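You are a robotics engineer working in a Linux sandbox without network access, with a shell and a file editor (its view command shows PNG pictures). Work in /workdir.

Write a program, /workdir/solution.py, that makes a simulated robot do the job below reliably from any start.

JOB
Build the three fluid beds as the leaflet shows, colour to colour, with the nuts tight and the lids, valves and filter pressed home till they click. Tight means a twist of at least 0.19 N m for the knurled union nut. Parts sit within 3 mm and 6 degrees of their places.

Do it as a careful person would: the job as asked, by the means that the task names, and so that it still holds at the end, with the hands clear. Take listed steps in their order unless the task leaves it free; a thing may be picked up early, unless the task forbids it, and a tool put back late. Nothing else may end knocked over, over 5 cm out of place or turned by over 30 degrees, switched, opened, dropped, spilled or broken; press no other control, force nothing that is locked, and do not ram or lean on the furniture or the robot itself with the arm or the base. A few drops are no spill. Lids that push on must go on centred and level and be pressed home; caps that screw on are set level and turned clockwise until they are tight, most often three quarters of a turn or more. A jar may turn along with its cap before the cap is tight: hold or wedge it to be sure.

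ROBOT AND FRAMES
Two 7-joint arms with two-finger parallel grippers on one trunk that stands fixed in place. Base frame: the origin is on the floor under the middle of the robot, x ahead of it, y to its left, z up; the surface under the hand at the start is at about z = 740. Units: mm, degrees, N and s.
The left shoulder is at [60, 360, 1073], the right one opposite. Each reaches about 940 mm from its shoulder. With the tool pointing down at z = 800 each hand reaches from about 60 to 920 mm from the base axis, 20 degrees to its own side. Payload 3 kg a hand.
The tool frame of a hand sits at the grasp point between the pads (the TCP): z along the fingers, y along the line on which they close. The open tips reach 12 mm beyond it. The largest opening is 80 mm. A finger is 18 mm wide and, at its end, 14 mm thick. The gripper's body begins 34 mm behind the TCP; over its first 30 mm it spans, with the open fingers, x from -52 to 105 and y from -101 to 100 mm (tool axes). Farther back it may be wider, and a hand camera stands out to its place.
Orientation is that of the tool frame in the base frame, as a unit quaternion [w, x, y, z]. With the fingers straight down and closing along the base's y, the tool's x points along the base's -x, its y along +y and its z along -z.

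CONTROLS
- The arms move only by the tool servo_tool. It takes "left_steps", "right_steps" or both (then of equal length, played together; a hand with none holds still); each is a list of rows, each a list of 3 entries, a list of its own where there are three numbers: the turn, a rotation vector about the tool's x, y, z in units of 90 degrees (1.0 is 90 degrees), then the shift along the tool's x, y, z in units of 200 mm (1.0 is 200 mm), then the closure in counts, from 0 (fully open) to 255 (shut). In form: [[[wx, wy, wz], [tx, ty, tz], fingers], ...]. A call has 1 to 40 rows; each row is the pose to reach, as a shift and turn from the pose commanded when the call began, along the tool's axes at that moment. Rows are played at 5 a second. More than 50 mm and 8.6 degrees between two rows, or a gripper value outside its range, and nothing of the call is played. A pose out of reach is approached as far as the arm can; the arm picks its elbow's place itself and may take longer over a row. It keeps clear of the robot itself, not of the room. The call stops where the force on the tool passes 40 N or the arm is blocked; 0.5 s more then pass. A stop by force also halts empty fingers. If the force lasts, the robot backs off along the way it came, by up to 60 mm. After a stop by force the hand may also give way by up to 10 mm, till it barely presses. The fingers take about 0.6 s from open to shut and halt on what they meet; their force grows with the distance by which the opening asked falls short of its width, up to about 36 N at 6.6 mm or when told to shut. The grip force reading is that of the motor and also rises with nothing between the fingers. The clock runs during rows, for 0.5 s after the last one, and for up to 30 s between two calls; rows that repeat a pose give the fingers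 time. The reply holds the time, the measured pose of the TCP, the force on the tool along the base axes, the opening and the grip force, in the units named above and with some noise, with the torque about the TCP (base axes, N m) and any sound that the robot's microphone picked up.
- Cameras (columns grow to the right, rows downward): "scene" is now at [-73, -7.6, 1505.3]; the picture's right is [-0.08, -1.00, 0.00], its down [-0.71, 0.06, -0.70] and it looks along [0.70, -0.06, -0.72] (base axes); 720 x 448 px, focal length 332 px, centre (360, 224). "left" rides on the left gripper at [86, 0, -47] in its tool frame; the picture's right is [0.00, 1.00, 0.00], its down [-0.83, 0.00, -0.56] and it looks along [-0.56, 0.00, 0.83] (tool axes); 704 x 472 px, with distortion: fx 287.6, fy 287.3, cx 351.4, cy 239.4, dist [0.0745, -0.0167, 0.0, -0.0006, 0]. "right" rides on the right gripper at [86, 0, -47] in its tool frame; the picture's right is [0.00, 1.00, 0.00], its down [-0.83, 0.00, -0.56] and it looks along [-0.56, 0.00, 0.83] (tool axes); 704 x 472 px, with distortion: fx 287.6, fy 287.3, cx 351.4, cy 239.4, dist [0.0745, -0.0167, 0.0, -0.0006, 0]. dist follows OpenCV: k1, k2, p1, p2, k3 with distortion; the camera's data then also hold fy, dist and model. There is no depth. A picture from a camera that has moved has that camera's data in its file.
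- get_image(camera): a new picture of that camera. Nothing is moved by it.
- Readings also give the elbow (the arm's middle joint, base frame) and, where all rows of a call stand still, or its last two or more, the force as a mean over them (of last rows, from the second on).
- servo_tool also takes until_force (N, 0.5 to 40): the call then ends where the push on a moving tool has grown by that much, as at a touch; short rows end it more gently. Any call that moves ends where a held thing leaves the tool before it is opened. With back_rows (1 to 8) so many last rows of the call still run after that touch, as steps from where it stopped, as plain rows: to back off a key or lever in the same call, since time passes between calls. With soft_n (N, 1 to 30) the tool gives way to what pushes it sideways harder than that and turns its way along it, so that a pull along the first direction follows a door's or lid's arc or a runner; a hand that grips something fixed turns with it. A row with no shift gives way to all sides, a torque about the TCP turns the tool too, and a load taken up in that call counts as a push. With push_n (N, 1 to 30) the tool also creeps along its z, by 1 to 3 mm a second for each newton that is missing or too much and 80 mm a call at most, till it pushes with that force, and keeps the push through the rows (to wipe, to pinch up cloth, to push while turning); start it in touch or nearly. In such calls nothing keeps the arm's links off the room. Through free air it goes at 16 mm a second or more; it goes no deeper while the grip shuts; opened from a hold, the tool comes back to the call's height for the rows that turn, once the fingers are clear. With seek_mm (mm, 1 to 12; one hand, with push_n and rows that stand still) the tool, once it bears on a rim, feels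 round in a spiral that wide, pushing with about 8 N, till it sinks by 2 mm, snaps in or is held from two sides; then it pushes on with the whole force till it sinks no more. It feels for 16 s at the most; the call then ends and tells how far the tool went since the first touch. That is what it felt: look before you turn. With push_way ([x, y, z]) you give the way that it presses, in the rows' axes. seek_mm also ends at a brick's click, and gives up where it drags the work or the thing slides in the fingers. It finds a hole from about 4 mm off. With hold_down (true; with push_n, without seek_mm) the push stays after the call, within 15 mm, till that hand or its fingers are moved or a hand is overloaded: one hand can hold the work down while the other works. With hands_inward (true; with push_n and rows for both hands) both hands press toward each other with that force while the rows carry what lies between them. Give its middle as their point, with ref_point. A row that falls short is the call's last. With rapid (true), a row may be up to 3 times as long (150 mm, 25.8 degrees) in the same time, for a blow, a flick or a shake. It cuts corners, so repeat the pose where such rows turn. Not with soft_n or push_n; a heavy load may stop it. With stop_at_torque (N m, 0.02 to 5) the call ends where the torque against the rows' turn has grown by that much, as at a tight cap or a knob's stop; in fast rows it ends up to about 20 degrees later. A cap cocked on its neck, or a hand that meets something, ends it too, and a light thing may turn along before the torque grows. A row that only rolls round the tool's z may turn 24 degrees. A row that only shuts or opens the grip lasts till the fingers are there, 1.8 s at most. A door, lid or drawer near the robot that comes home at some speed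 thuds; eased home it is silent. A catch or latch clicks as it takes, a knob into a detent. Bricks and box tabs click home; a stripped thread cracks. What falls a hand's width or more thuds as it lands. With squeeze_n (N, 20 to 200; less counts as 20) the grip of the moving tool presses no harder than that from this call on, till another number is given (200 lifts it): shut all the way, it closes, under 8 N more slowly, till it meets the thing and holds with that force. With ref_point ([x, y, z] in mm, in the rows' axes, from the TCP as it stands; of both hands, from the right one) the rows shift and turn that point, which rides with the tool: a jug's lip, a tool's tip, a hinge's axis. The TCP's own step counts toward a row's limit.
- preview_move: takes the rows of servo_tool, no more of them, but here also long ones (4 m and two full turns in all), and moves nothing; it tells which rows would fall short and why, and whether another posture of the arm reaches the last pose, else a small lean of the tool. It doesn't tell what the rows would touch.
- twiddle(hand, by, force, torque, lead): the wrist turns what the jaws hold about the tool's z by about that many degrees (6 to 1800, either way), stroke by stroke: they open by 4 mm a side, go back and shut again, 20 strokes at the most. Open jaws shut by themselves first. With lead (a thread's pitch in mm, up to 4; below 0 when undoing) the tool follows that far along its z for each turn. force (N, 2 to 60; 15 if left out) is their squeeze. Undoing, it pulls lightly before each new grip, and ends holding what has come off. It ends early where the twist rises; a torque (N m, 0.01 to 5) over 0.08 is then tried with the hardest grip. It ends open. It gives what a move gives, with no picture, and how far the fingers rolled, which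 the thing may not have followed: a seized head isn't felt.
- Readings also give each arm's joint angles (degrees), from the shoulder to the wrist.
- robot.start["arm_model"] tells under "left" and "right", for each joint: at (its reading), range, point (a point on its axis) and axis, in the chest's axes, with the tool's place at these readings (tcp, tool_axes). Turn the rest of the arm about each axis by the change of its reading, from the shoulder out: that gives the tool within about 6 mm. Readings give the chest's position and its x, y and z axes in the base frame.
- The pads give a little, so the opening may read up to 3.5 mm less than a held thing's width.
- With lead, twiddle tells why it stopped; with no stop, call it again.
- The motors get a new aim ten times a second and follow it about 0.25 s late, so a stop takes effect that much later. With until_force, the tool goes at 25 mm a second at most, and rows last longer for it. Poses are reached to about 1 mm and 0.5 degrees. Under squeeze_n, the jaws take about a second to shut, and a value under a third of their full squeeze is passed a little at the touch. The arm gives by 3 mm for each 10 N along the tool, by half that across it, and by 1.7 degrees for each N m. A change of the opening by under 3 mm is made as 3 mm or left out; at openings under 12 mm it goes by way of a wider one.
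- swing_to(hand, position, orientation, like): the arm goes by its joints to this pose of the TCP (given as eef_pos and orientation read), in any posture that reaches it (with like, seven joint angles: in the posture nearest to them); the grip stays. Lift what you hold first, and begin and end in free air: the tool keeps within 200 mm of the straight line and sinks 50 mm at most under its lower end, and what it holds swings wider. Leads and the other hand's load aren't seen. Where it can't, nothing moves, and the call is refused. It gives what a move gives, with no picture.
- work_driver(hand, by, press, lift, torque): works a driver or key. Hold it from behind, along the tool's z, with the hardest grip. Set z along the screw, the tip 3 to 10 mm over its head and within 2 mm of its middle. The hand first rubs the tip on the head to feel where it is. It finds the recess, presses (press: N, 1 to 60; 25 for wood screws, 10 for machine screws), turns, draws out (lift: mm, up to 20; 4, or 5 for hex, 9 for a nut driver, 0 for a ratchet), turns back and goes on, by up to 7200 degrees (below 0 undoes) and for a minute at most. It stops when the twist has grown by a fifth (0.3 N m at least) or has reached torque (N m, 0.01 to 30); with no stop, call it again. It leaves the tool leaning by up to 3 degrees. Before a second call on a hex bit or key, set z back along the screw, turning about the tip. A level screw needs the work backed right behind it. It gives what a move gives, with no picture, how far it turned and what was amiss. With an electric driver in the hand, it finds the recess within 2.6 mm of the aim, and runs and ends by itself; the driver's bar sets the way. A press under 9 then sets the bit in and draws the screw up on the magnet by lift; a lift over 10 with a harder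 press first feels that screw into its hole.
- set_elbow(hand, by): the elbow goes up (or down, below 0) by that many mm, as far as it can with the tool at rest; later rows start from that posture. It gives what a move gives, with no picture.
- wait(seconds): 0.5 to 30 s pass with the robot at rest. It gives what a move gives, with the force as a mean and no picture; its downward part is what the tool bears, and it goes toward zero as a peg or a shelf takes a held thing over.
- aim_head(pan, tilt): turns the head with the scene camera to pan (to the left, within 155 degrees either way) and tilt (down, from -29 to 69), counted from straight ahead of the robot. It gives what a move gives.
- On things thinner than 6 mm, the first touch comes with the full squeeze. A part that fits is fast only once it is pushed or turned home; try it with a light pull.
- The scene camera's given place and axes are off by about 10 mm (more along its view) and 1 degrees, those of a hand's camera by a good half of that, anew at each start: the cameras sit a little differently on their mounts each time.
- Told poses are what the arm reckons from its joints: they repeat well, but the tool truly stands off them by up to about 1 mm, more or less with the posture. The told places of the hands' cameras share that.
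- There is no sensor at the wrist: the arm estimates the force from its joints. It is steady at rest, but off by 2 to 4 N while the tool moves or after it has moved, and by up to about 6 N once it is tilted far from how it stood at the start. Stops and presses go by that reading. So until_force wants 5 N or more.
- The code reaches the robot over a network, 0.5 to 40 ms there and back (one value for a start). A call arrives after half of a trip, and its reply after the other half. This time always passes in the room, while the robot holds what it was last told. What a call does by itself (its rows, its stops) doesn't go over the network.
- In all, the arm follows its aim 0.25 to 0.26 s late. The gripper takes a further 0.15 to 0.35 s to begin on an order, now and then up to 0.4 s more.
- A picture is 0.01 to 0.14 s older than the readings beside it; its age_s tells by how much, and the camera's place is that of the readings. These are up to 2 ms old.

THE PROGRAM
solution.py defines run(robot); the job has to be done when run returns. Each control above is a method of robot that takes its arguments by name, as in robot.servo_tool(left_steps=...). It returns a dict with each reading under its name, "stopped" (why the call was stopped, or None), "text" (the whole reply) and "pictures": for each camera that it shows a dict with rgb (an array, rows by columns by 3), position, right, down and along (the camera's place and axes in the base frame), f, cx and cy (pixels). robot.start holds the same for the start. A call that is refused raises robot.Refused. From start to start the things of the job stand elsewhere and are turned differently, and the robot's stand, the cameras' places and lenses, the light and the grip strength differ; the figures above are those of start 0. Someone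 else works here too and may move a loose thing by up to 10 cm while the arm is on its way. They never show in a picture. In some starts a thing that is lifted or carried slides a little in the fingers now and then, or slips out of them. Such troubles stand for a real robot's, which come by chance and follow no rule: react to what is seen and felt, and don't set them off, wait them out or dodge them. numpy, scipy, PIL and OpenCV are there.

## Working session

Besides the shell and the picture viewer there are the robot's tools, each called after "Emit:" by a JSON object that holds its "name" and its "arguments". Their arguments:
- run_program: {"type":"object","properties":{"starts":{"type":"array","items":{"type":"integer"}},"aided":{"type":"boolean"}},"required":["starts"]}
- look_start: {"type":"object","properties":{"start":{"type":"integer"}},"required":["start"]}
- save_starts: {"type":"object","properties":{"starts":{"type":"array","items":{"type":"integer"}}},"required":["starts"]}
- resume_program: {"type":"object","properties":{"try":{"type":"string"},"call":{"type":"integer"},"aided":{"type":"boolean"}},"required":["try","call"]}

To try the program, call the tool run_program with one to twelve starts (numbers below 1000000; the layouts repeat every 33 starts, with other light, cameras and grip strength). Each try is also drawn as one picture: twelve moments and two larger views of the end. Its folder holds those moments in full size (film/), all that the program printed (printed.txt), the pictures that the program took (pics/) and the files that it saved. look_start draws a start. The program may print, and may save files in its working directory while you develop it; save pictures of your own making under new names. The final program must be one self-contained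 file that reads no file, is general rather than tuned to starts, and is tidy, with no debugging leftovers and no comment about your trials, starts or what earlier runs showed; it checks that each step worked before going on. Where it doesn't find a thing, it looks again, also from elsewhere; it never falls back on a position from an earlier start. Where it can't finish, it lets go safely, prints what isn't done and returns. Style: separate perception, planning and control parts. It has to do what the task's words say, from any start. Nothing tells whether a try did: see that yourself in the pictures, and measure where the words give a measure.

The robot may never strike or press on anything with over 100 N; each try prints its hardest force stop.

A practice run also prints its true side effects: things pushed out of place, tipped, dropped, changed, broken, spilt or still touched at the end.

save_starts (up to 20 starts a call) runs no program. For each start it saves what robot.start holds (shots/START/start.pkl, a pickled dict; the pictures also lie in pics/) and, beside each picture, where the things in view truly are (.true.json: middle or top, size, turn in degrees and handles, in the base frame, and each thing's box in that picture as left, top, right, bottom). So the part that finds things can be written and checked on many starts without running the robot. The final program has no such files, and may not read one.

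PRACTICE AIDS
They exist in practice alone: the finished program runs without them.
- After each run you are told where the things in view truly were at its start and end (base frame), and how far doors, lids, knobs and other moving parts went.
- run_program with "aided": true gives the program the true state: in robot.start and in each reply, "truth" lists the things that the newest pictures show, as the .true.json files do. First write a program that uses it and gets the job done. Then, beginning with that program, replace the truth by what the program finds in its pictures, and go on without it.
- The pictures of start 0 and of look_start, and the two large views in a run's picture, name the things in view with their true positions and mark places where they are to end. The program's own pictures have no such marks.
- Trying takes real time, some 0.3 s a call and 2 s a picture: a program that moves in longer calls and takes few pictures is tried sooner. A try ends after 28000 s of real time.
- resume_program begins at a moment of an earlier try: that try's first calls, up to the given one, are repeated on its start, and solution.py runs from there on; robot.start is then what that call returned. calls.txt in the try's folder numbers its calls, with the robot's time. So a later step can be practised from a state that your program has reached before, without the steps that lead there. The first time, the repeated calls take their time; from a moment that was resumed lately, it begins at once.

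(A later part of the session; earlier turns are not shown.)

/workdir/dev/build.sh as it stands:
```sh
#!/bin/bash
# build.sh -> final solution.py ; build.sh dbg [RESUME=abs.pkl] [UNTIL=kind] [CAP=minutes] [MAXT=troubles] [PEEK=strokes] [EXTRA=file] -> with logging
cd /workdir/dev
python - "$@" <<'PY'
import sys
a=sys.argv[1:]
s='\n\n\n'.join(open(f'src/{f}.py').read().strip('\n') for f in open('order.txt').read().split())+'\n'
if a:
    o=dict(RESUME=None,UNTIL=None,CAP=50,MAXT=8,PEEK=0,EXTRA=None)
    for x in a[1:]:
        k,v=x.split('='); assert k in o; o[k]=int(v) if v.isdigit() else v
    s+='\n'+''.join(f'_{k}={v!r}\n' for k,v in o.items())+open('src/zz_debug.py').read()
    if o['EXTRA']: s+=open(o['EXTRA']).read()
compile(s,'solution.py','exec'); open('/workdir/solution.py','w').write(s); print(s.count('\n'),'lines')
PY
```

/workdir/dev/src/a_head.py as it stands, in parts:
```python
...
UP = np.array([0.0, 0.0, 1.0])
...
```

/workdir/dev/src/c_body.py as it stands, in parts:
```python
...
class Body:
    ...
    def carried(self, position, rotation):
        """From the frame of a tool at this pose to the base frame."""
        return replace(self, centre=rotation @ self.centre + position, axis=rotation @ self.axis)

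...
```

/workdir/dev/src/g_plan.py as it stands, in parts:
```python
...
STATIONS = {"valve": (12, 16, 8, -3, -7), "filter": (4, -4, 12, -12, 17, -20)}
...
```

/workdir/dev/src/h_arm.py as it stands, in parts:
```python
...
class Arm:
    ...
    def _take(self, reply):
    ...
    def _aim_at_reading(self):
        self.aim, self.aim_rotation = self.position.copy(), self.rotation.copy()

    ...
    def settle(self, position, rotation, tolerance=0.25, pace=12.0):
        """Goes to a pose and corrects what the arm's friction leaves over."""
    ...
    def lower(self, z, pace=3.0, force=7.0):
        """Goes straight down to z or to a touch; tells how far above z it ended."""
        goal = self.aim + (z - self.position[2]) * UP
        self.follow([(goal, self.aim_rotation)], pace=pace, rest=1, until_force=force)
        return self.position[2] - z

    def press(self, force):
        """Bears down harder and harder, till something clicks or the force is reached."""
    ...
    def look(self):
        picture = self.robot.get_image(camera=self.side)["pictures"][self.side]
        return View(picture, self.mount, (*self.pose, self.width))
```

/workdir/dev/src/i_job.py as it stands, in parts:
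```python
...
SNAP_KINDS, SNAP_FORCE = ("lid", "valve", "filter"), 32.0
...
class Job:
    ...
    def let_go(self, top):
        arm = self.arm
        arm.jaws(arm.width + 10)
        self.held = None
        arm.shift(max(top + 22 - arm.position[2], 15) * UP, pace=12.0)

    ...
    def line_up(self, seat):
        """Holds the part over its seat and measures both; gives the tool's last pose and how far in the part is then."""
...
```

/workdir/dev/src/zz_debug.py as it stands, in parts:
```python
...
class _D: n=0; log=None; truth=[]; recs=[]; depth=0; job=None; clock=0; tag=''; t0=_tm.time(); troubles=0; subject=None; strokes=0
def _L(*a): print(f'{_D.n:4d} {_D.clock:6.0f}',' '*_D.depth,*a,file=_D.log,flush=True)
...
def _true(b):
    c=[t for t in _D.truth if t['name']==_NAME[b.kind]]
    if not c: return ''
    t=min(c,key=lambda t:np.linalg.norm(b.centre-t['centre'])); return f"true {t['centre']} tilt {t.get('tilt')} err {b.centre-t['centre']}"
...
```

```bash
cd /workdir; grep -n "" runs/018_start6/log.txt | sed -n '1,330p' | cut -c1-170 | awk 'NR>150' | sed 's/ q \[.*\]//' | head -130
```

```text
151: 567    914        . servo l 7 [624.6 -59.2 942.8] F [ 0.5 -0.1 -0.3] Mz -0.09 w 56.1 
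152: 568    914        look inspect
153: 568    914      seen orange lid [627.5 -60.3 845.7] t1 h169 rise -2.1 true [626.0, -60.0, 847.0] tilt 0 err [ 1.5 -0.3 -1.3]
154: 568    914   CKPT 15 1
155: 568    914  persist  valve [-64.  95.   9.] t0 h0
156: 568    914   find_missing [624.6 -59.2 942.8]
157: 568    914   fit valve [-64.  95.   9.] t0 h0
158: 568    914    take valve [365.4  46.2 749.3] t84 h-61 
159: 569    916       . servo l 2 [624.6 -59.2 942.7] F [ 0.5 -0.1 -0.1] Mz -0.09 w 80.1 
160: 570    919       . servo l 14 [391.5  -0.7 865.6] F [-0.1  0.2  1.7] Mz 0.04 w 80.1 
161: 571    919       look take
162: 571    919     measure valve [365.4  46.2 749.3] t84 h-61  left
163: 571    919      -> valve [365.1  46.5 749.2] t84 h-62 true [365.0, 46.0, 748.0] tilt 84 err [0.1 0.5 1.2]
164: 572    922       . servo l 8 [371.2  34.6 802.7] F [-1.4  1.5  1.8] Mz 0.06 w 80.1 
165: 573    924       . servo l 2 [371.2  34.6 802.8] F [-1.4  1.6  1.8] Mz 0.05 w 29.4 
166: 574    924       look take
167: 574    924     measure valve [365.1  46.5 749.2] t84 h-62  left
168: 574    924      -> valve [365.   46.4 748.6] t85 h-62 true [365.0, 46.0, 748.0] tilt 84 err [-0.   0.4  0.6]
169: 574    924     grip valve [365.   46.4 748.6] t85 h-62 
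170: 575    925        . servo l 3 [372.1  33.5 803.1] F [-1.2  1.4  1.9] Mz 0.0 w 29.4 
171: 576    928        . servo l 11 until_f [371.9  33.9 757.6] F [-0.5  1.7  3. ] Mz 0.08 w 29.4 
172: 577    928        . servo l 1 [372.   34.  757.8] F [-0.5  1.8  2.8] Mz 0.07 w 29.4 
173: 578    930        . servo l 2 [372.   33.9 757.8] F [-0.4  1.7  2.9] Mz 0.07 w 16.8 
174: 579    931        . servo l 3 [371.9  34.  787.6] F [-0.6  1.2  1.7] Mz 0.03 w 16.8 
175: 579    931      held valve [ 3.1 -0.  16.8] t142 h180 left yaw -62 lean -47 open 29
176: 579    931    insert valve [-64.  95.   9.] t0 h0
177: 579    931     line_up valve [-64.  95.   9.] t0 h0
178: 580    935        . servo l 19 [556.1 127.4 816.9] F [ 0.  -0.8  2.5] Mz -0.15 w 16.8 
179: 581    936        . servo l 2 [556.  127.6 816.7] F [ 0.  -0.9  2.6] Mz -0.15 w 16.8 
180: 582    936        look line_up
181: 582    936      inhand valve [ 3.1 -0.  16.8] -> [-0.7  0.2 18.8] swing 2.2 tilt 2.0 true [564.0, 131.0, 802.0] tilt 1 err [3.1 0.9 0.2]
182: 582    936      lined aim [563.3 130.  776.8] nominal [563.5 129.9 777.2] depth 8.7
183: 583    938       . servo l 4 [552.2 126.1 804.1] F [-0.1 -0.1  1.5] Mz -0.1 w 16.8 
184: 584    939       . servo l 3 [553.4 126.2 802.8] F [-1.6  0.1  1.4] Mz -0.17 w 16.8 
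185: 585    940       . servo l 3 [552.1 126.2 803.8] F [ 0.  -0.1  1.7] Mz -0.11 w 16.8 
186: 586    941       . servo l 3 [552.6 126.1 803.7] F [0.3 0.5 1.2] Mz -0.12 w 16.8 
187: 587    942       . servo l 9 until_f [552.6 125.5 800.7] F [ 0.2 -0.6  1.5] Mz -0.09 w 16.8 STOP stopped in row 4 (left hand): the fo
188: 588    943       . servo l 1 [552.7 125.8 803.9] F [ 0.3 -0.5  0.7] Mz -0.06 w 16.8 
189: 589    944       . servo l 3 [553.9 125.7 803.2] F [ 0.1 -0.8  1.6] Mz 0.01 w 16.8 
190: 590    945       . servo l 3 [554.  125.8 803.2] F [ 0.5 -0.7  1.9] Mz -0.03 w 16.8 
191: 591    946       . servo l 3 [553.5 126.1 804.1] F [ 0.7 -0.8  1.1] Mz 0.05 w 16.8 
192: 592    947       . servo l 3 [553.6 126.  803.1] F [ 0.9 -0.6  1.6] Mz -0.05 w 16.8 
193: 593    948       . servo l 3 [553.5 126.1 803.8] F [-0.2 -0.3  1.5] Mz -0.09 w 16.8 
194: 594    950       . servo l 9 until_f [553.2 125.9 800.9] F [-0.2  0.2  2.4] Mz -0.14 w 16.8 STOP stopped in row 4 (left hand): the fo
195: 595    951       . servo l 1 [553.1 126.2 803.1] F [-0.5  0.   1.6] Mz -0.1 w 16.8 
196: 596    952       . servo l 3 [552.1 126.3 804. ] F [-0.2 -0.6  0.8] Mz -0.02 w 16.8 
197: 597    953       . servo l 3 [552.1 125.5 803.3] F [-0.4 -0.1  0.7] Mz -0.08 w 16.8 
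198: 598    954       . servo l 3 [552.2 125.4 803.3] F [ 0.3 -0.1  0.7] Mz -0.07 w 16.8 
199: 599    955       . servo l 3 [551.7 126.  803.4] F [-0.1 -0.1  1.2] Mz -0.08 w 16.8 
200: 600    956       . servo l 9 until_f [551.4 126.2 800.7] F [ 0.4 -0.1  2.3] Mz 0.02 w 16.8 STOP stopped in row 4 (left hand): the for
201: 601    957       . servo l 1 [551.5 126.1 803.3] F [-0.2 -0.4  0.9] Mz -0.12 w 16.8 
202: 602    958       . servo l 3 [552.4 127.1 804.2] F [-0.4 -0.2  1.3] Mz -0.09 w 16.8 
203: 603    959       . servo l 3 [552.6 127.1 803.2] F [ 0.2 -0.2  1.4] Mz 0.0 w 16.8 
204: 604    960       . servo l 3 [552.6 127.2 803.1] F [ 0.2 -0.1  1.4] Mz -0.01 w 16.8 
205: 605    962       . servo l 3 [552.7 126.  803.8] F [-0.1 -0.5  1.4] Mz -0.1 w 16.8 
206: 606    963       . servo l 3 [552.8 126.9 803.8] F [ 0.3 -0.2  0.8] Mz -0.06 w 16.8 
207: 607    964       . servo l 9 until_f [552.3 126.7 800.6] F [ 0.3 -0.5  1.9] Mz -0.02 w 16.8 STOP stopped in row 4 (left hand): the fo
208: 608    965       . servo l 1 [552.4 126.7 803.2] F [ 0.1 -1.2  0.2] Mz -0.08 w 16.8 
209: 609    966       . servo l 3 [553.1 124.7 803.8] F [0.6 0.4 0.9] Mz -0.12 w 16.8 
210: 610    967       . servo l 3 [552.8 125.5 803.7] F [-0.1 -0.5  0.6] Mz 0.04 w 16.8 
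211: 611    968       . servo l 3 [552.8 125.6 803.7] F [ 0.  -0.5  0.7] Mz 0.04 w 16.8 
212: 612    969       . servo l 3 [552.6 124.7 803.4] F [-0.5 -1.1  0.7] Mz -0.03 w 16.8 
213: 613    970       . servo l 3 [552.5 124.8 803.3] F [ 0.3 -1.4  0.5] Mz -0.04 w 16.8 
214: 614    972       . servo l 9 until_f [552.8 124.5 800.7] F [-0.3 -1.2  2. ] Mz -0.07 w 16.8 STOP stopped in row 3 (left hand): the fo
215: 615    972       . servo l 1 [552.4 125.3 803.1] F [-0.1 -0.7  0.5] Mz -0.02 w 16.8 
216: 616    973       . servo l 3 [554.8 126.5 803.9] F [ 0.4 -0.7  1. ] Mz -0.11 w 16.8 
217: 617    974       . servo l 3 [555.  125.3 803.9] F [-0.6  0.3  1.4] Mz -0.05 w 16.8 
218: 618    976       . servo l 3 [554.1 126.2 802.6] F [-0.5 -0.9  1.8] Mz -0.04 w 16.8 
219: 619    977       . servo l 3 [554.1 126.2 803.8] F [-0.2 -0.3  1.5] Mz -0.01 w 16.8 
220: 620    978       . servo l 3 [554.2 125.8 803.7] F [-0.7 -0.1  1.4] Mz -0.04 w 16.8 
221: 621    979       . servo l 9 until_f [555.  126.6 800.3] F [-0.5  0.9  0.7] Mz -0.07 w 17.1 STOP stopped in row 4 (left hand): the fo
222: 622    980       . servo l 1 [553.8 125.5 802.9] F [-0.7 -0.1  0.6] Mz -0.1 w 16.8 
223: 623    981       . servo l 3 [551.8 126.5 804.2] F [-0.6 -0.5  0.8] Mz -0.01 w 16.8 
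224: 624    982       . servo l 3 [551.3 126.1 804. ] F [-1.  -0.7  0.6] Mz -0.11 w 16.8 
225: 625    983       . servo l 3 [551.5 126.  802.9] F [-0.9 -0.6  1.2] Mz -0.06 w 16.8 
226: 626    984       . servo l 3 [551.1 125.9 803.7] F [-0.7  0.2  0.8] Mz -0.12 w 16.8 
227: 627    986       . servo l 9 until_f [551.1 125.4 800.5] F [-0.1  0.4  0.8] Mz -0.02 w 16.8 STOP stopped in row 5 (left hand): the fo
228: 628    986       . servo l 1 [551.2 125.4 803.6] F [ 0.   0.  -0.3] Mz -0.19 w 16.8 
229: 629    988       . servo l 3 [553.3 127.4 803.6] F [-0.3 -0.7  0. ] Mz -0.07 w 16.8 
230: 630    989       . servo l 3 [553.3 127.4 803.6] F [-0.3 -0.7  0.1] Mz -0.07 w 16.8 
231: 631    990       . servo l 3 [554.2 126.5 803.2] F [-0.5 -0.4  0. ] Mz -0.01 w 16.8 
232: 632    991       . servo l 3 [553.2 126.4 803.2] F [ 0.  -0.6  1. ] Mz 0.01 w 16.8 
233: 633    992       . servo l 3 [553.7 126.9 803.2] F [ 0.5 -0.8  0.4] Mz 0.06 w 16.8 
234: 634    994       . servo l 9 until_f [553.6 126.6 797.8] F [-0.1 -2.5  1.9] Mz 0.07 w 16.8 STOP stopped in row 6 (left hand): the for
235: 635    994       . servo l 1 [553.6 127.6 803.3] F [-0.4 -1.3  0.5] Mz -0.03 w 16.8 
236: 636    996       . servo l 3 [552.2 126.8 804.1] F [-0.1 -0.9  0.1] Mz 0.04 w 16.8 
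237: 637    997       . servo l 3 [552.2 126.8 804.1] F [-0.1 -0.9  0.1] Mz 0.04 w 16.8 
238: 638    998       . servo l 3 [551.3 126.2 802.7] F [-0.7  0.3  1.5] Mz -0.2 w 16.8 
239: 639    999       . servo l 3 [552.3 127.  803.7] F [ 0.9 -1.1  1.4] Mz -0.04 w 16.8 
240: 640   1000       . servo l 3 [552.3 127.  803.6] F [ 0.9 -1.1  1.4] Mz -0.05 w 16.8 
241: 641   1001       . servo l 9 until_f [551.9 126.7 800.8] F [-0.5 -0.3  1.6] Mz -0.06 w 16.8 STOP stopped in row 4 (left hand): the fo
242: 642   1002       . servo l 1 [551.9 126.7 802.6] F [-0.4 -0.7  0. ] Mz -0.1 w 16.8 
243: 643   1003       . servo l 3 [551.7 124.9 803.8] F [-0.3 -0.7 -0.6] Mz -0.11 w 16.8 
244: 644   1004       . servo l 3 [551.6 124.8 803.6] F [ 0.  -0.6  0. ] Mz -0.05 w 16.8 
245: 645   1006       . servo l 9 until_f [551.6 124.5 800.5] F [ 0.  -0.8  2. ] Mz 0.02 w 16.8 STOP stopped in row 4 (left hand): the for
246: 646   1006       . servo l 1 [551.5 125.3 802.9] F [ 0.  -0.8  0.5] Mz -0.04 w 16.8 
247: 647   1007       . servo l 3 [553.4 125.  804.1] F [ 0.5 -1.3  0.6] Mz 0.01 w 16.8 
248: 648   1008       . servo l 3 [553.4 125.  804.1] F [ 0.4 -1.2  0.5] Mz 0.01 w 16.8 
249: 649   1010       . servo l 3 [554.8 125.4 802.9] F [-0.5 -0.6  1.3] Mz -0.01 w 16.8 
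250: 650   1011       . servo l 3 [553.4 124.5 803.7] F [0.  0.2 0.7] Mz -0.17 w 16.8 
251: 651   1012       . servo l 3 [553.4 124.6 803.7] F [0.1 0.1 0.9] Mz -0.17 w 16.8 
252: 652   1013       . servo l 9 until_f [553.5 124.5 800.2] F [0.1 0.  2. ] Mz -0.12 w 16.8 STOP stopped in row 5 (left hand): the force
253: 653   1014       . servo l 1 [553.6 124.9 803.7] F [ 0.5 -0.2  1. ] Mz -0.03 w 16.8 
254: 654   1015       . servo l 3 [555.1 126.2 803.8] F [-0.6 -0.3  0.7] Mz -0.07 w 16.8 
255: 655   1016       . servo l 3 [555.1 126.2 803.8] F [-0.5 -0.4  0.6] Mz -0.06 w 16.8 
256: 656   1017       . servo l 3 [555.2 125.8 802.6] F [-0.2  0.1  0.8] Mz -0.08 w 16.8 
257: 657   1018       . servo l 3 [555.1 126.  803.4] F [-0.5  0.4  1. ] Mz -0.11 w 16.8 
258: 658   1020       . servo l 9 until_f [555.  126.3 796.9] F [-1.  -0.5  0.4] Mz -0.14 w 16.8 STOP stopped in row 6 (left hand): the fo
259: 659   1021       . servo l 1 [554.9 126.5 804.5] F [-0.5  0.1  1. ] Mz -0.13 w 16.8 
260: 660   1022       . servo l 3 [550.3 125.3 803.1] F [ 0.8 -0.2  2. ] Mz -0.11 w 16.8 
261: 661   1023       . servo l 3 [550.6 126.5 803.4] F [ 0.5 -0.4  2.6] Mz -0.1 w 16.8 
262: 662   1024       . servo l 3 [550.5 125.2 803.3] F [0.8 0.2 1.8] Mz -0.11 w 16.8 
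263: 663   1025       . servo l 3 [550.5 126.2 804.1] F [0.7 0.4 1.3] Mz -0.1 w 16.8 
264: 664   1026       . servo l 3 [550.6 126.4 803. ] F [0.3 0.3 1.8] Mz -0.04 w 16.8 
265: 665   1028       . servo l 9 until_f [550.  125.6 800.3] F [-0.8 -0.1  1.8] Mz -0.1 w 16.8 STOP stopped in row 5 (left hand): the for
266: 666   1028       . servo l 1 [550.  125.6 803.2] F [-0.2 -0.2  0.6] Mz -0.12 w 16.8 
267: 667   1030       . servo l 3 [552.8 127.4 804.1] F [-0.7 -1.9  0.5] Mz -0.05 w 16.8 
268: 668   1031       . servo l 3 [553.  127.7 802.9] F [-0.2 -1.6  1.2] Mz 0.07 w 16.8 
269: 669   1032       . servo l 3 [552.4 127.8 803.7] F [ 0.5 -1.1  1.4] Mz 0.02 w 16.8 
270: 670   1033       . servo l 3 [552.4 127.9 803.6] F [ 0.8 -0.9  1.7] Mz 0.03 w 16.8 
271: 671   1034       . servo l 3 [552.5 128.  803.5] F [ 1.1 -0.2  1. ] Mz 0.07 w 16.8 
272: 672   1036       . servo l 9 until_f [552.5 127.7 800.4] F [ 0.5 -0.5  2.3] Mz -0.12 w 16.8 STOP stopped in row 5 (left hand): the fo
273: 673   1036       . servo l 1 [552.5 127.4 803.2] F [ 0.5 -0.6  0.1] Mz -0.02 w 16.8 
274: 674   1038       . servo l 3 [553.4 124.8 803.1] F [0.  0.9 1.2] Mz -0.04 w 16.8 
275: 675   1039       . servo l 3 [552.6 124.7 804.1] F [0.3 0.7 1.1] Mz -0.17 w 16.8 
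276: 676   1040       . servo l 3 [552.6 123.7 803. ] F [0.2 0.7 1.7] Mz -0.13 w 16.8 
277: 677   1041       . servo l 3 [552.5 124.4 804. ] F [ 1.  -0.5  1.5] Mz -0.05 w 16.8 
278: 678   1042       . servo l 3 [553.6 124.6 802.9] F [1.8 0.  1.6] Mz -0.02 w 16.8 
279: 679   1043       . servo l 9 until_f [553.3 124.5 800.3] F [ 1.3 -0.4  2.9] Mz 0.03 w 16.8 STOP stopped in row 5 (left hand): the for
280: 680   1044       . servo l 1 [553.  124.5 803.3] F [ 1.1 -0.7  0.3] Mz -0.1 w 16.8 
```

```bash
cd /workdir/dev; cat t_dims.py t_resid.py t_check.py t_show.py t_det.py
```

```text
from load import *
S=source()
R=list(shots(S,sys.argv[1],'line_up','take'))
kind=sys.argv[2]
def ev():
    out=[]
    for r in R:
        v=r['view']; p,Q,w=r['tool']
        if r['tag']=='line_up':
            b=r['held'].carried(p,Q)
        else:
            b=min(r['loose'],key=lambda b:S.flat_distance(b.centre,p))
            if np.linalg.norm(b.centre-v.place)>160: continue
        if b.kind!=kind: continue
        f,cl,ms=S.fit_body([v],b,[],(1,1,1),(8,6,4)); sh=np.mean((cl>0)&(ms<1))
        f,cl,ms=S.fit_body([v],f,[],(10,10,10),(4,3,2,2)); sh=np.mean((cl>0)&(ms<1))
        out.append(np.r_[Q.T@(f.centre-b.centre),np.degrees(Q.T@(f.axis-b.axis))[0],sh,r['tag']=='take'])
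    return np.array(sorted(out,key=lambda o:o[-1]))
for code in sys.argv[3:]:
    exec(code,S.__dict__); o=ev(); print(code); print(o if len(o)<9 else np.array([[np.median(o[o[:,-1]==k],0),o[o[:,-1]==k].std(0)] for k in (0,1)]).reshape(4,-1))
from load import *
S=source(); ims=[]
for r in shots(S,sys.argv[1],'line_up'):
    v=r['view']; p,R,w=r['tool']; b=r['held'].carried(p,R)
    b.centre=b.centre+R@[0,.3 if b.radius<15 else .8,0]
    at=b.centre; half=b.radius*1.25 if b.kind not in('tube','valve','filter') else 42 if b.kind=='tube' else 24 if b.kind=="valve" else 32; out=520
    c=v.project(at); rr=half*288/np.linalg.norm(at-v.place)*1.1; k=out/2/rr
    A=np.array([[k,0,out/2-k*c[0]],[0,k,out/2-k*c[1]]]); im=cv2.warpAffine(v.rgb,A,(out,out),flags=cv2.INTER_CUBIC)
    im=(255*(im/255.)**.6).astype(np.uint8)
    for q in v.project(b.outline(v.place,2)[0])@A[:,:2].T+A[:,2]: cv2.circle(im,(int(round(q[0])),int(round(q[1]))),1,(0,255,255),-1)
    ims.append(im[::-1,::-1]); print(true_of(r,b))
sheet([ims[int(i)] for i in sys.argv[2].split(',')],3)
from load import *
S=source(); ims=[]
for r in shots(S,sys.argv[1],'check','inspect'):
    v=r['view']; fr=r['frame']; sight=v.axes@S.unit([0,np.sin(np.radians(-11)),1])
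    body=r.get('subject') or r['fitted'][-1]
    m=S.Manifold(S.refit_frame(v,fr,r['fitted'],[],fr.to_base(body.centre)),[b for b in r['fitted'] if b is not body])
    t=time.time(); f=S.find_seated(v,body,m); t=time.time()-t
    if f is None: print(r['file'],body,'NONE'); continue
    _,cl,ms=S.fit_body([v],f,[m],(.1,5,3),(2,)); sh=np.mean((cl>0)&(ms<1))
    print(r['file'],str(body).ljust(12),m.frame.from_base(f.centre)-body.centre,'tilt %.1f edges %.2f col %.2f  %.2fs'%(f.tilt,sh,S.mean_match([v],f,[m])[0],t),m.frame.origin-fr.origin)
    ims.append(crop(S,v,[f],half=42,out=300,screens=[m]))
sheet(ims[:20],5)
for r in shots(S,sys.argv[1],'line_up','put_down'):
    v=r['view']; p,R,w=r['tool']; t=time.time(); h=S.find_held(v,r['held'],(p,R)); t=time.time()-t
    if h is None: print(r['file'],'NONE'); continue
    rng=np.random.default_rng(0); errs=[]
    for k in range(4):
        g=r['held'].carried(rng.uniform([-6,0,-8],[6,0,2]),S.turn([0,1,0],rng.uniform(-20,20))); h2=S.find_held(v,g,(p,R))
        errs.append('none' if h2 is None else '%.1f/%.0f'%(np.linalg.norm(h2.centre-h.centre),S.angle_between(h2.axis,h.axis)))
    print(r['file'],str(h).ljust(12),h.centre-r['held'].centre,np.degrees(h.axis-r['held'].axis),'%.2fs'%t,*errs)
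from load import *
S=source(); ims=[]
for r in shots(S,sys.argv[1],*sys.argv[2].split(',')):
    print(r['file'],r['held'],r['fitted'] and r['fitted'][-1])
    ims.append(cv2.resize(r['view'].rgb[::-1,::-1],None,fx=.66,fy=.66,interpolation=cv2.INTER_AREA))
a=int(sys.argv[3]) if len(sys.argv)>3 else 0
sheet(ims[a:a+12],3)
from load import *
from collections import Counter
S=source()
NAME={'disc':'porous disc','ring':'sealing ring','tube':'powder tube','nut':'knurled union nut','lid':'dust lid','valve':'needle valve','filter':'air filter'}
W=Counter({(k,''):3 for k in('disc','ring','nut','valve')}); W['filter','']=1
for c in S.BED_COLOURS: W['tube',c]=1; W['lid',c]=1
ims=[]
for n in map(int,sys.argv[1:]):
    V,fr,T=views(S,rec(n)); M=S.Manifold(fr); t0=time.time()
    lo,hi=fr.origin+[-380,-660,0],fr.origin+[400,580,0]
    patch=S.Map(lo,hi,3)
    rack=S.find_rack(V,M); t=[t for t in T if t['name']=='valve holder'][0]
    floor=lambda p: np.where(M.plate.beyond(p)<0,fr.origin[2],np.where(rack.beyond(p)<0,rack.frame.origin[2],M.table))
    F=S.find_parts(V,patch,M,floor,W,[]); t1=time.time()
    E=[min(np.linalg.norm(b.centre-t['centre']) for t in T if t['name']==NAME[b.kind]) for b in F]
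    C=S.Clutter(V,lo,hi,M.table,F+[M,rack])
    print(n,'rack',(rack.frame.origin-t['centre'])[:2],round(rack.frame.yaw-t['yaw']-90,1),len(F),[(str(b),round(e,1)) for b,e in zip(F,E) if e>2.8],list(W-Counter((b.kind,b.colour) for b in F)),[(str(b),round(b.tilt)) for b in F if b.radius>15 and b.tilt>8],round(t1-t0,1),round(time.time()-t1,1))
    H=(C.field<0).sum(2)*4; im=cv2.applyColorMap(np.clip(H*2,0,255).astype(np.uint8),cv2.COLORMAP_JET); im[H==0]=200; im[C.to_edge==0]=0
    g=C.patch.points+[0,0,745]
    im[np.min([s.distance(g) for s in F+[M,rack]],0)<0]=100
    ims.append(im[::-1,::-1][:195,:310])
ims+=[ims[0]*0]*(-len(ims)%4)
cv2.imwrite('/tmp/m.png',np.vstack([np.hstack(ims[i:i+4]) for i in range(0,len(ims),4)]))
```

```bash
cd /workdir/dev; cp -r src bak/src_ctx4; cat > x_seek.py <<'EOF'
Job.slack_nuts=lambda j:[]
_ins=Job.insert
def _insert(self,seat):
    if seat.kind not in STATIONS: return _ins(self,seat)
    arm=self.arm
    position, rotation, depth = self.line_up(seat)
    above = position + (depth + 3) * UP
    arm.clicked=False
    arm.settle(above,rotation,0.6)
    arm.lower(position[2]-3,pace=2.0)
    _L('sunk',position[2]+depth-arm.position[2])
    steps=[[[0,0,0],[0,0,0],255]]*5
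    r=self.robot.servo_tool(**{arm.side+'_steps':steps},push_n=28,seek_mm=5,push_way=(arm.aim_rotation.T@-UP).tolist())
    _L('TEXT',r['text'][:500].replace('\n',' | '),'...',r['text'][-300:].replace('\n',' | '))
    arm._take(r); arm._aim_at_reading()
    _D.tag='seek'; arm.look(); _L(_true(self.held.carried(*arm.pose)))
    arm.press(SNAP_FORCE)
    self.let_go(max(self.held.carried(*arm.pose).top, above[2] - 15))
Job.insert=_insert
EOF
./build.sh dbg RESUME=/workdir/runs/018_start6/ck568.pkl CAP=12 MAXT=3 EXTRA=x_seek.py; tail -3 ../runs/018_start6/calls.txt | cut -c1-200
```

```text
2120 lines
1025 1447.5 s servo_tool
1026 1448.9 s servo_tool
1027 1449.6 s servo_tool
```

Emit:
{"name": "resume_program", "arguments": {"try": "018_start6", "call": 568, "aided": true}}

```text
start 6: the program ran to its end; ended at 1464 s after 295 calls; force stops 1, the hardest at 40 N; side effects: none; picture: runs/019_start6/film.png
truly, at the start (base frame, mm): porous disc middle [515.0, 97.0, 745.0], turned -138.0 degrees; sealing ring middle [411.0, 113.0, 744.0], turned -13.0 degrees; powder tube middle [761.0, -228.0, 771.0], turned -17.0 degrees; porous disc middle [641.0, 466.0, 745.0], turned -92.0 degrees; sealing ring middle [840.0, 324.0, 744.0], turned 10.0 degrees; powder tube middle [559.0, -237.0, 771.0], turned -170.0 degrees; porous disc middle [477.0, 345.0, 745.0], turned 178.0 degrees; sealing ring middle [723.0, 246.0, 744.0], turned -3.0 degrees; powder tube middle [469.0, -101.0, 771.0], turned 1.0 degrees; knurled union nut middle [468.0, -375.0, 749.0], turned 138.0 degrees; dust lid middle [695.0, 150.0, 747.0], turned 42.0 degrees; needle valve middle [365.0, 46.0, 748.0], turned -152.0 degrees; knurled union nut middle [448.0, -16.0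, 749.0], turned 47.0 degrees; dust lid middle [602.0, 309.0, 747.0], turned -67.0 degrees; needle valve middle [680.0, -146.0, 748.0], turned 175.0 degrees; knurled union nut middle [764.0, -398.0, 749.0], turned -138.0 degrees
truly, at the end (base frame, mm): powder tube middle [626.0, 130.0, 820.0], turned -48.0 degrees; powder tube middle [626.0, 35.0, 820.0], turned 160.0 degrees; powder tube middle [626.0, -60.0, 820.0], turned -59.0 degrees; knurled union nut middle [627.0, 35.0, 801.0], turned 171.0 degrees; dust lid middle [626.0, 130.0, 847.0], turned 56.0 degrees; needle valve middle [564.0, 130.0, 777.0], turned 139.0 degrees; knurled union nut middle [627.0, 130.0, 792.0], turned 32.0 degrees; dust lid middle [626.0, 35.0, 847.0], turned -37.0 degrees; needle valve middle [563.0, 35.0, 777.0], turned -128.0 degrees; knurled union nut middle [627.0, -60.0, 801.0], turned -104.0 degrees; dust lid middle [626.0, -60.0, 847.0], turned -43.0 degrees; needle valve middle [554.0, -58.0, 776.0], turned 107.0 degrees; air filter middle [593.0, -123.0, 787.0], turned -110.0 degrees; thick washer middle [550.0, -480.0, 744.0], turned -90.0 degrees; cavity insert middle [570.0, -555.0, 749.0], turned -87.0 degrees; thick washer middle [610.0, -480.0, 744.0], turned -90.0 degrees
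Trying again: the valve is not in its seat.
Trying again: the valve can't be taken as planned.
Trying again: the valve can't be taken as planned.
The three fluid beds are built.
real 511 cpu 127
```

```bash
cd /workdir; grep -v "  \. \|look" runs/019_start6/log.txt | cut -c1-700
```

```text
 568      0  persist 
 568      0   find_missing [624.6 -59.2 942.8]
 568      0   CKPT 15 1
 568      0  persist  valve [-64.  95.   9.] t0 h0
 568      0   find_missing [624.6 -59.2 942.8]
 568      0   fit valve [-64.  95.   9.] t0 h0
 568      0    take valve [365.4  46.2 749.3] t84 h-61 
 571    949     measure valve [365.4  46.2 749.3] t84 h-61  left
 571    949      -> valve [365.   46.6 749.1] t84 h-62 true [365.0, 46.0, 748.0] tilt 84 err [-0.   0.6  1.1]
 574    954     measure valve [365.   46.6 749.1] t84 h-62  left
 574    954      -> valve [365.1  46.6 748.4] t85 h-62 true [365.0, 46.0, 748.0] tilt 84 err [0.1 0.6 0.4]
 574    954     grip valve [365.1  46.6 748.4] t85 h-62 
 584    966      held valve [ 3.3 -0.  17.3] t142 h-180 left yaw -62 lean -47 open 29
 584    966    line_up valve [-64.  95.   9.] t0 h0
 587    972     inhand valve [ 3.3 -0.  17.3] -> [-0.4  0.4 18.9] swing 0.3 tilt 0.4 true [564.0, 131.0, 802.0] tilt 0 err [2.3 1.1 0.7]
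 587    972     lined aim [563.3 130.1 777. ] nominal [563.5 129.9 777.2] depth 8.7
 589    974    sunk -0.5918036519602765
 590    992    TEXT clock: 991.5 | left_eef_pos: [553.1, 121.6, 796.6] | left_orientation: [0.318, -0.183, 0.928, 0.061] | left_contact_force: [0.5, 2.6, 10.3] | left_mean force: [-0.35, -0.05, 9.23] | left_moment: [0.09, 0.09, 0.0] | left_width: 16.8 | left_gripper_force: 36.0 | left_joint angles: [86.7, 47.8, -53.5, 137.5, -12.8, -5.2, 84.3] | left_elbow: [142.1, 96.9, 1248.9] | right_eef_pos: [399.8, -439.7, 1050.2] | right_orientation: [-0.001, 0.001, 1.0, -0.001] | right_contact_force: [0.8, 0.6, 1.2] | right_mean force: [0.81, 0.73, 1 ... ft joints allow a turn about the tool's z of: [340.0, -100.0] | the left tool went since the first touch: [0.9, -4.2, -4.1] | chest position: [-0.3, 
 591    992    true [559.0, 125.0, 786.0] tilt 11 err [ 5.   1.5 -4.1]
 602   1004    check valve [-64.  95.   9.] t0 h0
 602   1004     inspect valve [-64.  95.   9.] t0 h0
 608   1011      TROUBLE the valve is not in its seat
 608   1011   find_missing [561.5 128.1 870. ]
 610   1014   fit valve [-64.  95.   9.] t0 h0
 610   1014    set_aside valve [579.6 262.1 747.9] t86 h-83
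 610   1014     take valve [579.6 262.1 747.9] t86 h-83 
 613   1023      measure valve [579.6 262.1 747.9] t86 h-83  left
 613   1023       -> valve [579.5 262.1 747.5] t84 h-84 true [579.0, 262.0, 748.0] tilt 84 err [ 0.5  0.1 -0.5]
 616   1028      measure valve [579.5 262.1 747.5] t84 h-84  left
 616   1028       -> valve [579.4 262.1 747.6] t83 h-85 true [579.0, 262.0, 748.0] tilt 84 err [ 0.4  0.1 -0.4]
 616   1028      grip valve [579.4 262.1 747.6] t83 h-85 
 621   1036       held valve [11.6  0.   6.8] t97 h-180 left yaw -85 lean 0 open 29
 621   1036     put_down 6.5
 624   1040      inhand valve [11.6  0.   6.8] -> [8.1 0.7 7.4] swing 0.5 tilt 84.0 true [587.0, 294.0, 768.0] tilt 85 err [ 2.9  0.6 -1.6]
 629   1046    take valve [587.5 295.9 748.4] t84 h0 
 632   1050     measure valve [587.5 295.9 748.4] t84 h0  left
 632   1050      -> valve [585.1 295.3 748.4] t81 h1 true [584.0, 295.0, 748.0] tilt 84 err [1.1 0.3 0.4]
 635   1054     measure valve [585.1 295.3 748.4] t81 h1  left
 635   1054      -> valve [584.5 295.3 748. ] t86 h0 true [584.0, 295.0, 748.0] tilt 84 err [0.5 0.3 0. ]
 635   1054     grip valve [584.5 295.3 748. ] t86 h0 
 641   1062      held valve [ 3.6  0.  16.6] t141 h-180 left yaw 0 lean -47 open 29
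 641   1062    line_up valve [-64.  95.   9.] t0 h0
 644   1067     inhand valve [ 3.6  0.  16.6] -> [ 3.1  0.1 16.5] swing 3.9 tilt 3.6 true [565.0, 130.0, 802.0] tilt 1 err [-0.6 -0.1  0.4]
 644   1067     lined aim [563.4 130.2 777. ] nominal [563.5 129.9 777.2] depth 8.7
 648   1072    sunk 2.4947770242464458
 649   1089    TEXT clock: 1089.3 | left_eef_pos: [557.9, 129.7, 793.1] | left_orientation: [0.297, -0.14, 0.944, 0.035] | left_contact_force: [-2.0, -11.4, 6.8] | left_mean force: [0.15, -1.53, 8.98] | left_moment: [-0.19, 0.07, 0.04] | left_width: 16.8 | left_gripper_force: 36.1 | left_joint angles: [78.6, 44.1, -43.9, 138.4, 10.3, -10.4, 54.9] | left_elbow: [168.1, 114.0, 1259.0] | right_eef_pos: [399.7, -439.9, 1050.0] | right_orientation: [-0.001, 0.001, 1.0, -0.001] | right_contact_force: [0.2, 0.6, -2.2] | right_mean force: [0.36, 0. ... ft joints allow a turn about the tool's z of: [340.0, -120.0] | the left tool went since the first touch: [0.7, 2.2, -5.1] | chest position: [-0.3, -
 650   1089    true [564.0, 131.0, 780.0] tilt 6 err [ 0.5  0.5 -2.3]
 660   1100    check valve [-64.  95.   9.] t0 h0
 660   1100     inspect valve [-64.  95.   9.] t0 h0
 662   1103      seen valve [563.8 130.1 779.7] t11 h74 rise 2.6 true [564.0, 131.0, 779.0] tilt 6 err [-0.2 -0.9  0.7]
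 662   1103     tamp valve [563.8 130.1 779.7] t11 h74
 672   1120   CKPT 16 1
 672   1120  persist  valve [-64.   0.   9.] t0 h0
 672   1120   find_missing [565.1 129.1 842.7]
 672   1120   fit valve [-64.   0.   9.] t0 h0
 672   1120    set_aside valve [ 680.  -145.   748.1] t83 h-70
 672   1120     take valve [ 680.  -145.   748.1] t83 h-70 
 679   1138      measure valve [ 680.  -145.   748.1] t83 h-70  right
 679   1138       -> valve [ 679.6 -145.2  747.6] t86 h-69 true [680.0, -146.0, 748.0] tilt 84 err [-0.4  0.8 -0.4]
 682   1143      measure valve [ 679.6 -145.2  747.6] t86 h-69  right
 682   1143       -> valve [ 679.5 -145.2  747.6] t85 h-69 true [680.0, -146.0, 748.0] tilt 84 err [-0.5  0.8 -0.4]
 682   1143      grip valve [ 679.5 -145.2  747.6] t85 h-69 
 687   1151       held valve [-12.2   0.    6.6] t95 h-0 right yaw -249 lean 0 open 29
 687   1151     put_down 6.5
 690   1157      inhand valve [-12.2   0.    6.6] -> [-14.6   0.4  15.3] swing 21.7 tilt 61.6 true [767.0, -244.0, 770.0] tilt 83 err [ 2.1 -0.9 -8.8]
 695   1162    take valve [ 766.8 -243.9  748.2] t83 h150 
 699   1171     measure valve [ 766.8 -243.9  748.2] t83 h150  right
 699   1171      -> valve [ 767.5 -243.2  748. ] t86 h152 true [768.0, -244.0, 748.0] tilt 84 err [-0.5  0.8 -0. ]
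 702   1175     measure valve [ 767.5 -243.2  748. ] t86 h152  right
 702   1175      -> valve [ 767.5 -243.2  747.1] t86 h152 true [768.0, -244.0, 748.0] tilt 84 err [-0.5  0.8 -0.9]
 702   1175     TROUBLE the valve can't be taken as planned
 702   1175   find_missing [ 754.6 -235.7  801.6]
 702   1175   fit valve [-64.   0.   9.] t0 h0
 702   1175    set_aside valve [ 767.5 -243.2  747.1] t86 h152
 702   1175     take valve [ 767.5 -243.2  747.1] t86 h152 
 706   1187      measure valve [ 767.5 -243.2  747.1] t86 h152  right
 706   1187       -> valve [ 767.6 -242.8  746.9] t88 h152 true [768.0, -244.0, 748.0] tilt 84 err [-0.4  1.2 -1.1]
 709   1193      measure valve [ 767.6 -242.8  746.9] t88 h152  right
 709   1193       -> valve [ 767.5 -242.9  748.1] t86 h151 true [768.0, -244.0, 748.0] tilt 84 err [-0.5  1.1  0.1]
 709   1193      grip valve [ 767.5 -242.9  748.1] t86 h151 
 714   1200       held valve [-11.8  -0.    6.3] t94 h-0 right yaw -29 lean 0 open 29
 714   1200     put_down 6.5
 717   1203      inhand valve [-11.8  -0.    6.3] -> [-10.    0.3  13.9] swing 30.4 tilt 53.2 true [768.0, -245.0, 770.0] tilt 82 err [-2.4  2.4 -7.8]
 722   1210    take valve [ 766.8 -244.2  748.2] t83 h150 
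 726   1218     measure valve [ 766.8 -244.2  748.2] t83 h150  right
 726   1218      -> valve [ 770.2 -243.5  748. ] t88 h147 true [774.0, -246.0, 748.0] tilt 84 err [-3.8  2.5 -0. ]
 726   1218     TROUBLE the valve can't be taken as planned
 726   1218   find_missing [ 719.3 -215.9  864.4]
 726   1218   fit valve [-64.   0.   9.] t0 h0
 726   1218    set_aside valve [ 770.2 -243.5  748. ] t88 h147
 726   1218     take valve [ 770.2 -243.5  748. ] t88 h147 
 728   1222      measure valve [ 770.2 -243.5  748. ] t88 h147  right
 728   1222       -> valve [ 771.2 -243.9  747.7] t100 h148 true [774.0, -246.0, 748.0] tilt 84 err [-2.8  2.1 -0.3]
 732   1232      measure valve [ 771.2 -243.9  747.7] t100 h148  right
 732   1232       -> valve [ 771.7 -244.2  747.4] t102 h148 true [774.0, -246.0, 748.0] tilt 84 err [-2.3  1.8 -0.6]
 732   1232      grip valve [ 771.7 -244.2  747.4] t102 h148 
 738   1240       held valve [-11.9  -0.    6.4] t78 h-0 right yaw -32 lean 0 open 29
 738   1240     put_down 6.5
 741   1243      inhand valve [-11.9  -0.    6.4] -> [-13.2   0.3  12.1] swing 39.6 tilt 43.6 true [769.0, -245.0, 770.0] tilt 66 err [-2.7  1.8 -5.5]
 746   1250    take valve [ 766.9 -243.7  748.2] t83 h150 
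 750   1258     measure valve [ 766.9 -243.7  748.2] t83 h150  right
 750   1258      -> valve [ 767.7 -243.1  748.2] t88 h146 true [773.0, -243.0, 748.0] tilt 84 err [-5.3 -0.1  0.2]
 753   1262     measure valve [ 767.7 -243.1  748.2] t88 h146  right
 753   1262      -> valve [ 768.1 -243.1  748.1] t87 h146 true [773.0, -243.0, 748.0] tilt 84 err [-4.9 -0.1  0.1]
 753   1262     grip valve [ 768.1 -243.1  748.1] t87 h146 
 759   1270      held valve [ 3.   0.  16.8] t140 h-180 right yaw -214 lean -47 open 29
 759   1270    line_up valve [-64.   0.   9.] t0 h0
 762   1279     inhand valve [ 3.   0.  16.8] -> [ 4.5  0.3 21.1] swing 3.6 tilt 3.6 true [563.0, 37.0, 797.0] tilt 3 err [ 1.2 -0.1  0.4]
 762   1279     lined aim [562.4  35.8 777.3] nominal [562.3  36.  777. ] depth 8.7
 764   1282    sunk -0.33159599555949626
 765   1289    TEXT clock: 1288.6 | left_eef_pos: [400.1, 440.5, 1050.1] | left_orientation: [0.001, 0.001, 1.0, 0.0] | left_contact_force: [0.4, 0.5, 0.7] | left_mean force: [-0.5, 0.89, 1.17] | left_moment: [0.02, 0.01, 0.0] | left_width: 60.0 | left_gripper_force: 0.1 | left_joint angles: [-12.8, -34.7, -0.5, 155.1, -0.3, 59.5, -13.2] | left_elbow: [-49.0, 336.1, 1380.0] | right_eef_pos: [555.6, 34.9, 782.7] | right_orientation: [0.355, 0.01, 0.935, -0.007] | right_contact_force: [0.3, -0.2, 1.5] | right_mean force: [-0.17, -0.56, 13.45] ... sition: [0.0, 0.1, 1073.1] | chest axes: [[1.0, 0.0, 0.0], [0.0, 1.0, -0.0001], [0.0, 0.0001, 1.0]] | head pan, tilt: [0.1, 47.1] | heard: snap | sto
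 766   1289    true [563.0, 35.0, 777.0] tilt 0 err [  3.2  -0.2 -13. ]
 769   1292    check valve [-64.   0.   9.] t0 h0
 769   1292     inspect valve [-64.   0.   9.] t0 h0
 771   1294      seen valve [562.4  36.  777.8] t2 h-175 rise 0.3 true [563.0, 35.0, 777.0] tilt 0 err [-0.6  1.   0.8]
 771   1294   CKPT 17 1
 771   1294  persist  valve [-64. -95.   9.] t0 h0
 771   1294   find_missing [561.   36.2 871.6]
 771   1294   fit valve [-64. -95.   9.] t0 h0
 771   1294    set_aside valve [ 856.1 -263.7  748.3] t88 h-93
 771   1294     take valve [ 856.1 -263.7  748.3] t88 h-93 
 775   1303      measure valve [ 856.1 -263.7  748.3] t88 h-93  right
 775   1303       -> valve [ 856.  -264.8  747.9] t87 h-97 true [856.0, -265.0, 748.0] tilt 84 err [ 0.   0.2 -0.1]
 778   1310      measure valve [ 856.  -264.8  747.9] t87 h-97  right
 778   1310       -> valve [ 855.8 -264.8  748.5] t85 h-98 true [856.0, -265.0, 748.0] tilt 84 err [-0.2  0.2  0.5]
 778   1310      grip valve [ 855.8 -264.8  748.5] t85 h-98 
 783   1317       held valve [-8.1  0.  11.1] t115 h0 right yaw 82 lean 20 open 29
 783   1317     put_down 6.5
 786   1322      inhand valve [-8.1  0.  11.1] -> [-7.7  0.6 11. ] swing 0.9 tilt 82.6 true [828.0, -304.0, 770.0] tilt 83 err [-0.3  0.7  0.2]
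 791   1328    take valve [ 827.5 -304.8  748.1] t84 h150 
 795   1336     measure valve [ 827.5 -304.8  748.1] t84 h150  right
 795   1336      -> valve [ 827.6 -304.4  747.6] t86 h151 true [828.0, -306.0, 748.0] tilt 84 err [-0.4  1.6 -0.4]
 798   1341     measure valve [ 827.6 -304.4  747.6] t86 h151  right
 798   1341      -> valve [ 827.7 -304.5  747. ] t83 h150 true [828.0, -306.0, 748.0] tilt 84 err [-0.3  1.5 -1. ]
 798   1341     grip valve [ 827.7 -304.5  747. ] t83 h150 
 803   1348      held valve [ 3.4 -0.  17.2] t144 h-180 right yaw -210 lean -47 open 29
 803   1348    line_up valve [-64. -95.   9.] t0 h0
 806   1356     inhand valve [ 3.4 -0.  17.2] -> [ 3.   0.7 17.4] swing 0.4 tilt 0.3 true [562.0, -58.0, 801.0] tilt 2 err [ 0.8 -0.1  0.6]
 806   1356     lined aim [562.3 -59.  777.4] nominal [562.2 -59.  777. ] depth 8.7
 808   1358    sunk -0.02745539478860337
 809   1376    TEXT clock: 1375.5 | left_eef_pos: [400.0, 440.3, 1050.2] | left_orientation: [0.001, 0.002, 1.0, 0.001] | left_contact_force: [-1.3, 1.4, 1.4] | left_mean force: [-1.15, 1.15, 1.66] | left_moment: [-0.24, -0.01, -0.02] | left_width: 60.0 | left_gripper_force: 0.1 | left_joint angles: [-12.8, -34.7, -0.5, 155.0, -0.4, 59.5, -13.1] | left_elbow: [-49.0, 336.1, 1380.0] | right_eef_pos: [550.6, -63.0, 796.7] | right_orientation: [0.314, 0.007, 0.949, 0.0] | right_contact_force: [2.5, -1.1, 6.9] | right_mean force: [1.81, 0.31, 6 ...  | right joints allow a turn about the tool's z of: [150.0, -350.0] | the right tool went since the first touch: [-4.4, -3.9, -5.1] | chest position:
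 810   1376    true [553.0, -63.0, 786.0] tilt 27 err [ 5.6  0.7 -5. ]
 821   1388    check valve [-64. -95.   9.] t0 h0
 821   1388     inspect valve [-64. -95.   9.] t0 h0
 823   1390      seen valve [562.3 -59.  777.7] t2 h-46 rise -0.1 true [554.0, -58.0, 776.0] tilt 86 err [ 8.3 -1.   1.7]
 823   1390     tamp valve [562.3 -59.  777.7] t2 h-46
 837   1413   CKPT 18 1
 837   1413  persist  filter [ -34. -158.   18.] t0 h0
 837   1413   find_missing [562.3 -58.8 832.7]
 837   1413   fit filter [ -34. -158.   18.] t0 h0
 837   1413    take filter [ 674.  -285.5  753.1] t91 h126 
 840   1418     measure filter [ 674.  -285.5  753.1] t91 h126  right
 840   1418      -> filter [ 673.7 -286.1  753.5] t91 h127 true [674.0, -286.0, 753.0] tilt 90 err [-0.3 -0.1  0.5]
 843   1423     measure filter [ 673.7 -286.1  753.5] t91 h127  right
 843   1423      -> filter [ 673.8 -285.9  752.2] t89 h127 true [674.0, -286.0, 753.0] tilt 90 err [-0.2  0.1 -0.8]
 843   1423     grip filter [ 673.8 -285.9  752.2] t89 h127 
 848   1430      held filter [1.5 0.  7.7] t138 h-180 right yaw -233 lean -47 open 38
 848   1430    line_up filter [ -34. -158.   18.] t0 h0
 851   1435     inhand filter [1.5 0.  7.7] -> [1.  1.  8.2] swing 0.6 tilt 0.4 true [591.0, -122.0, 811.0] tilt 1 err [-0.1  1.4  0.7]
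 851   1435     lined aim [ 592.1 -122.2  786.4] nominal [ 592.1 -122.1  786. ] depth 9.7
 853   1438    sunk 2.0043165892238903
 854   1448    TEXT clock: 1448.4 | left_eef_pos: [400.1, 440.6, 1049.8] | left_orientation: [0.001, 0.001, 1.0, 0.0] | left_contact_force: [-0.8, 0.7, 2.0] | left_mean force: [0.15, 1.06, 1.2] | left_moment: [-0.04, -0.1, -0.04] | left_width: 60.0 | left_gripper_force: 0.1 | left_joint angles: [-12.7, -34.7, -0.5, 155.0, -0.4, 59.5, -13.1] | left_elbow: [-49.0, 336.1, 1380.0] | right_eef_pos: [591.2, -127.0, 791.7] | right_orientation: [0.294, -0.534, 0.765, 0.207] | right_contact_force: [4.8, 6.0, -3.1] | right_mean force: [-0.41, 2.67, 7 ...  [0.3, 0.1, 1073.1] | chest axes: [[1.0, 0.0, -0.0002], [0.0, 1.0, -0.0001], [0.0002, 0.0001, 1.0]] | head pan, tilt: [0.1, 47.1] | heard: snap | sto
 855   1448    true [593.0, -123.0, 787.0] tilt 0 err [-1.1  0.8 -2.1]
 858   1452    check filter [ -34. -158.   18.] t0 h0
 858   1452     inspect filter [ -34. -158.   18.] t0 h0
 860   1455      seen filter [ 592.4 -122.2  787. ] t2 h-173 rise 0.3 true [593.0, -123.0, 787.0] tilt 0 err [-0.6  0.8  0. ]
 860   1455   CKPT 19 1
```

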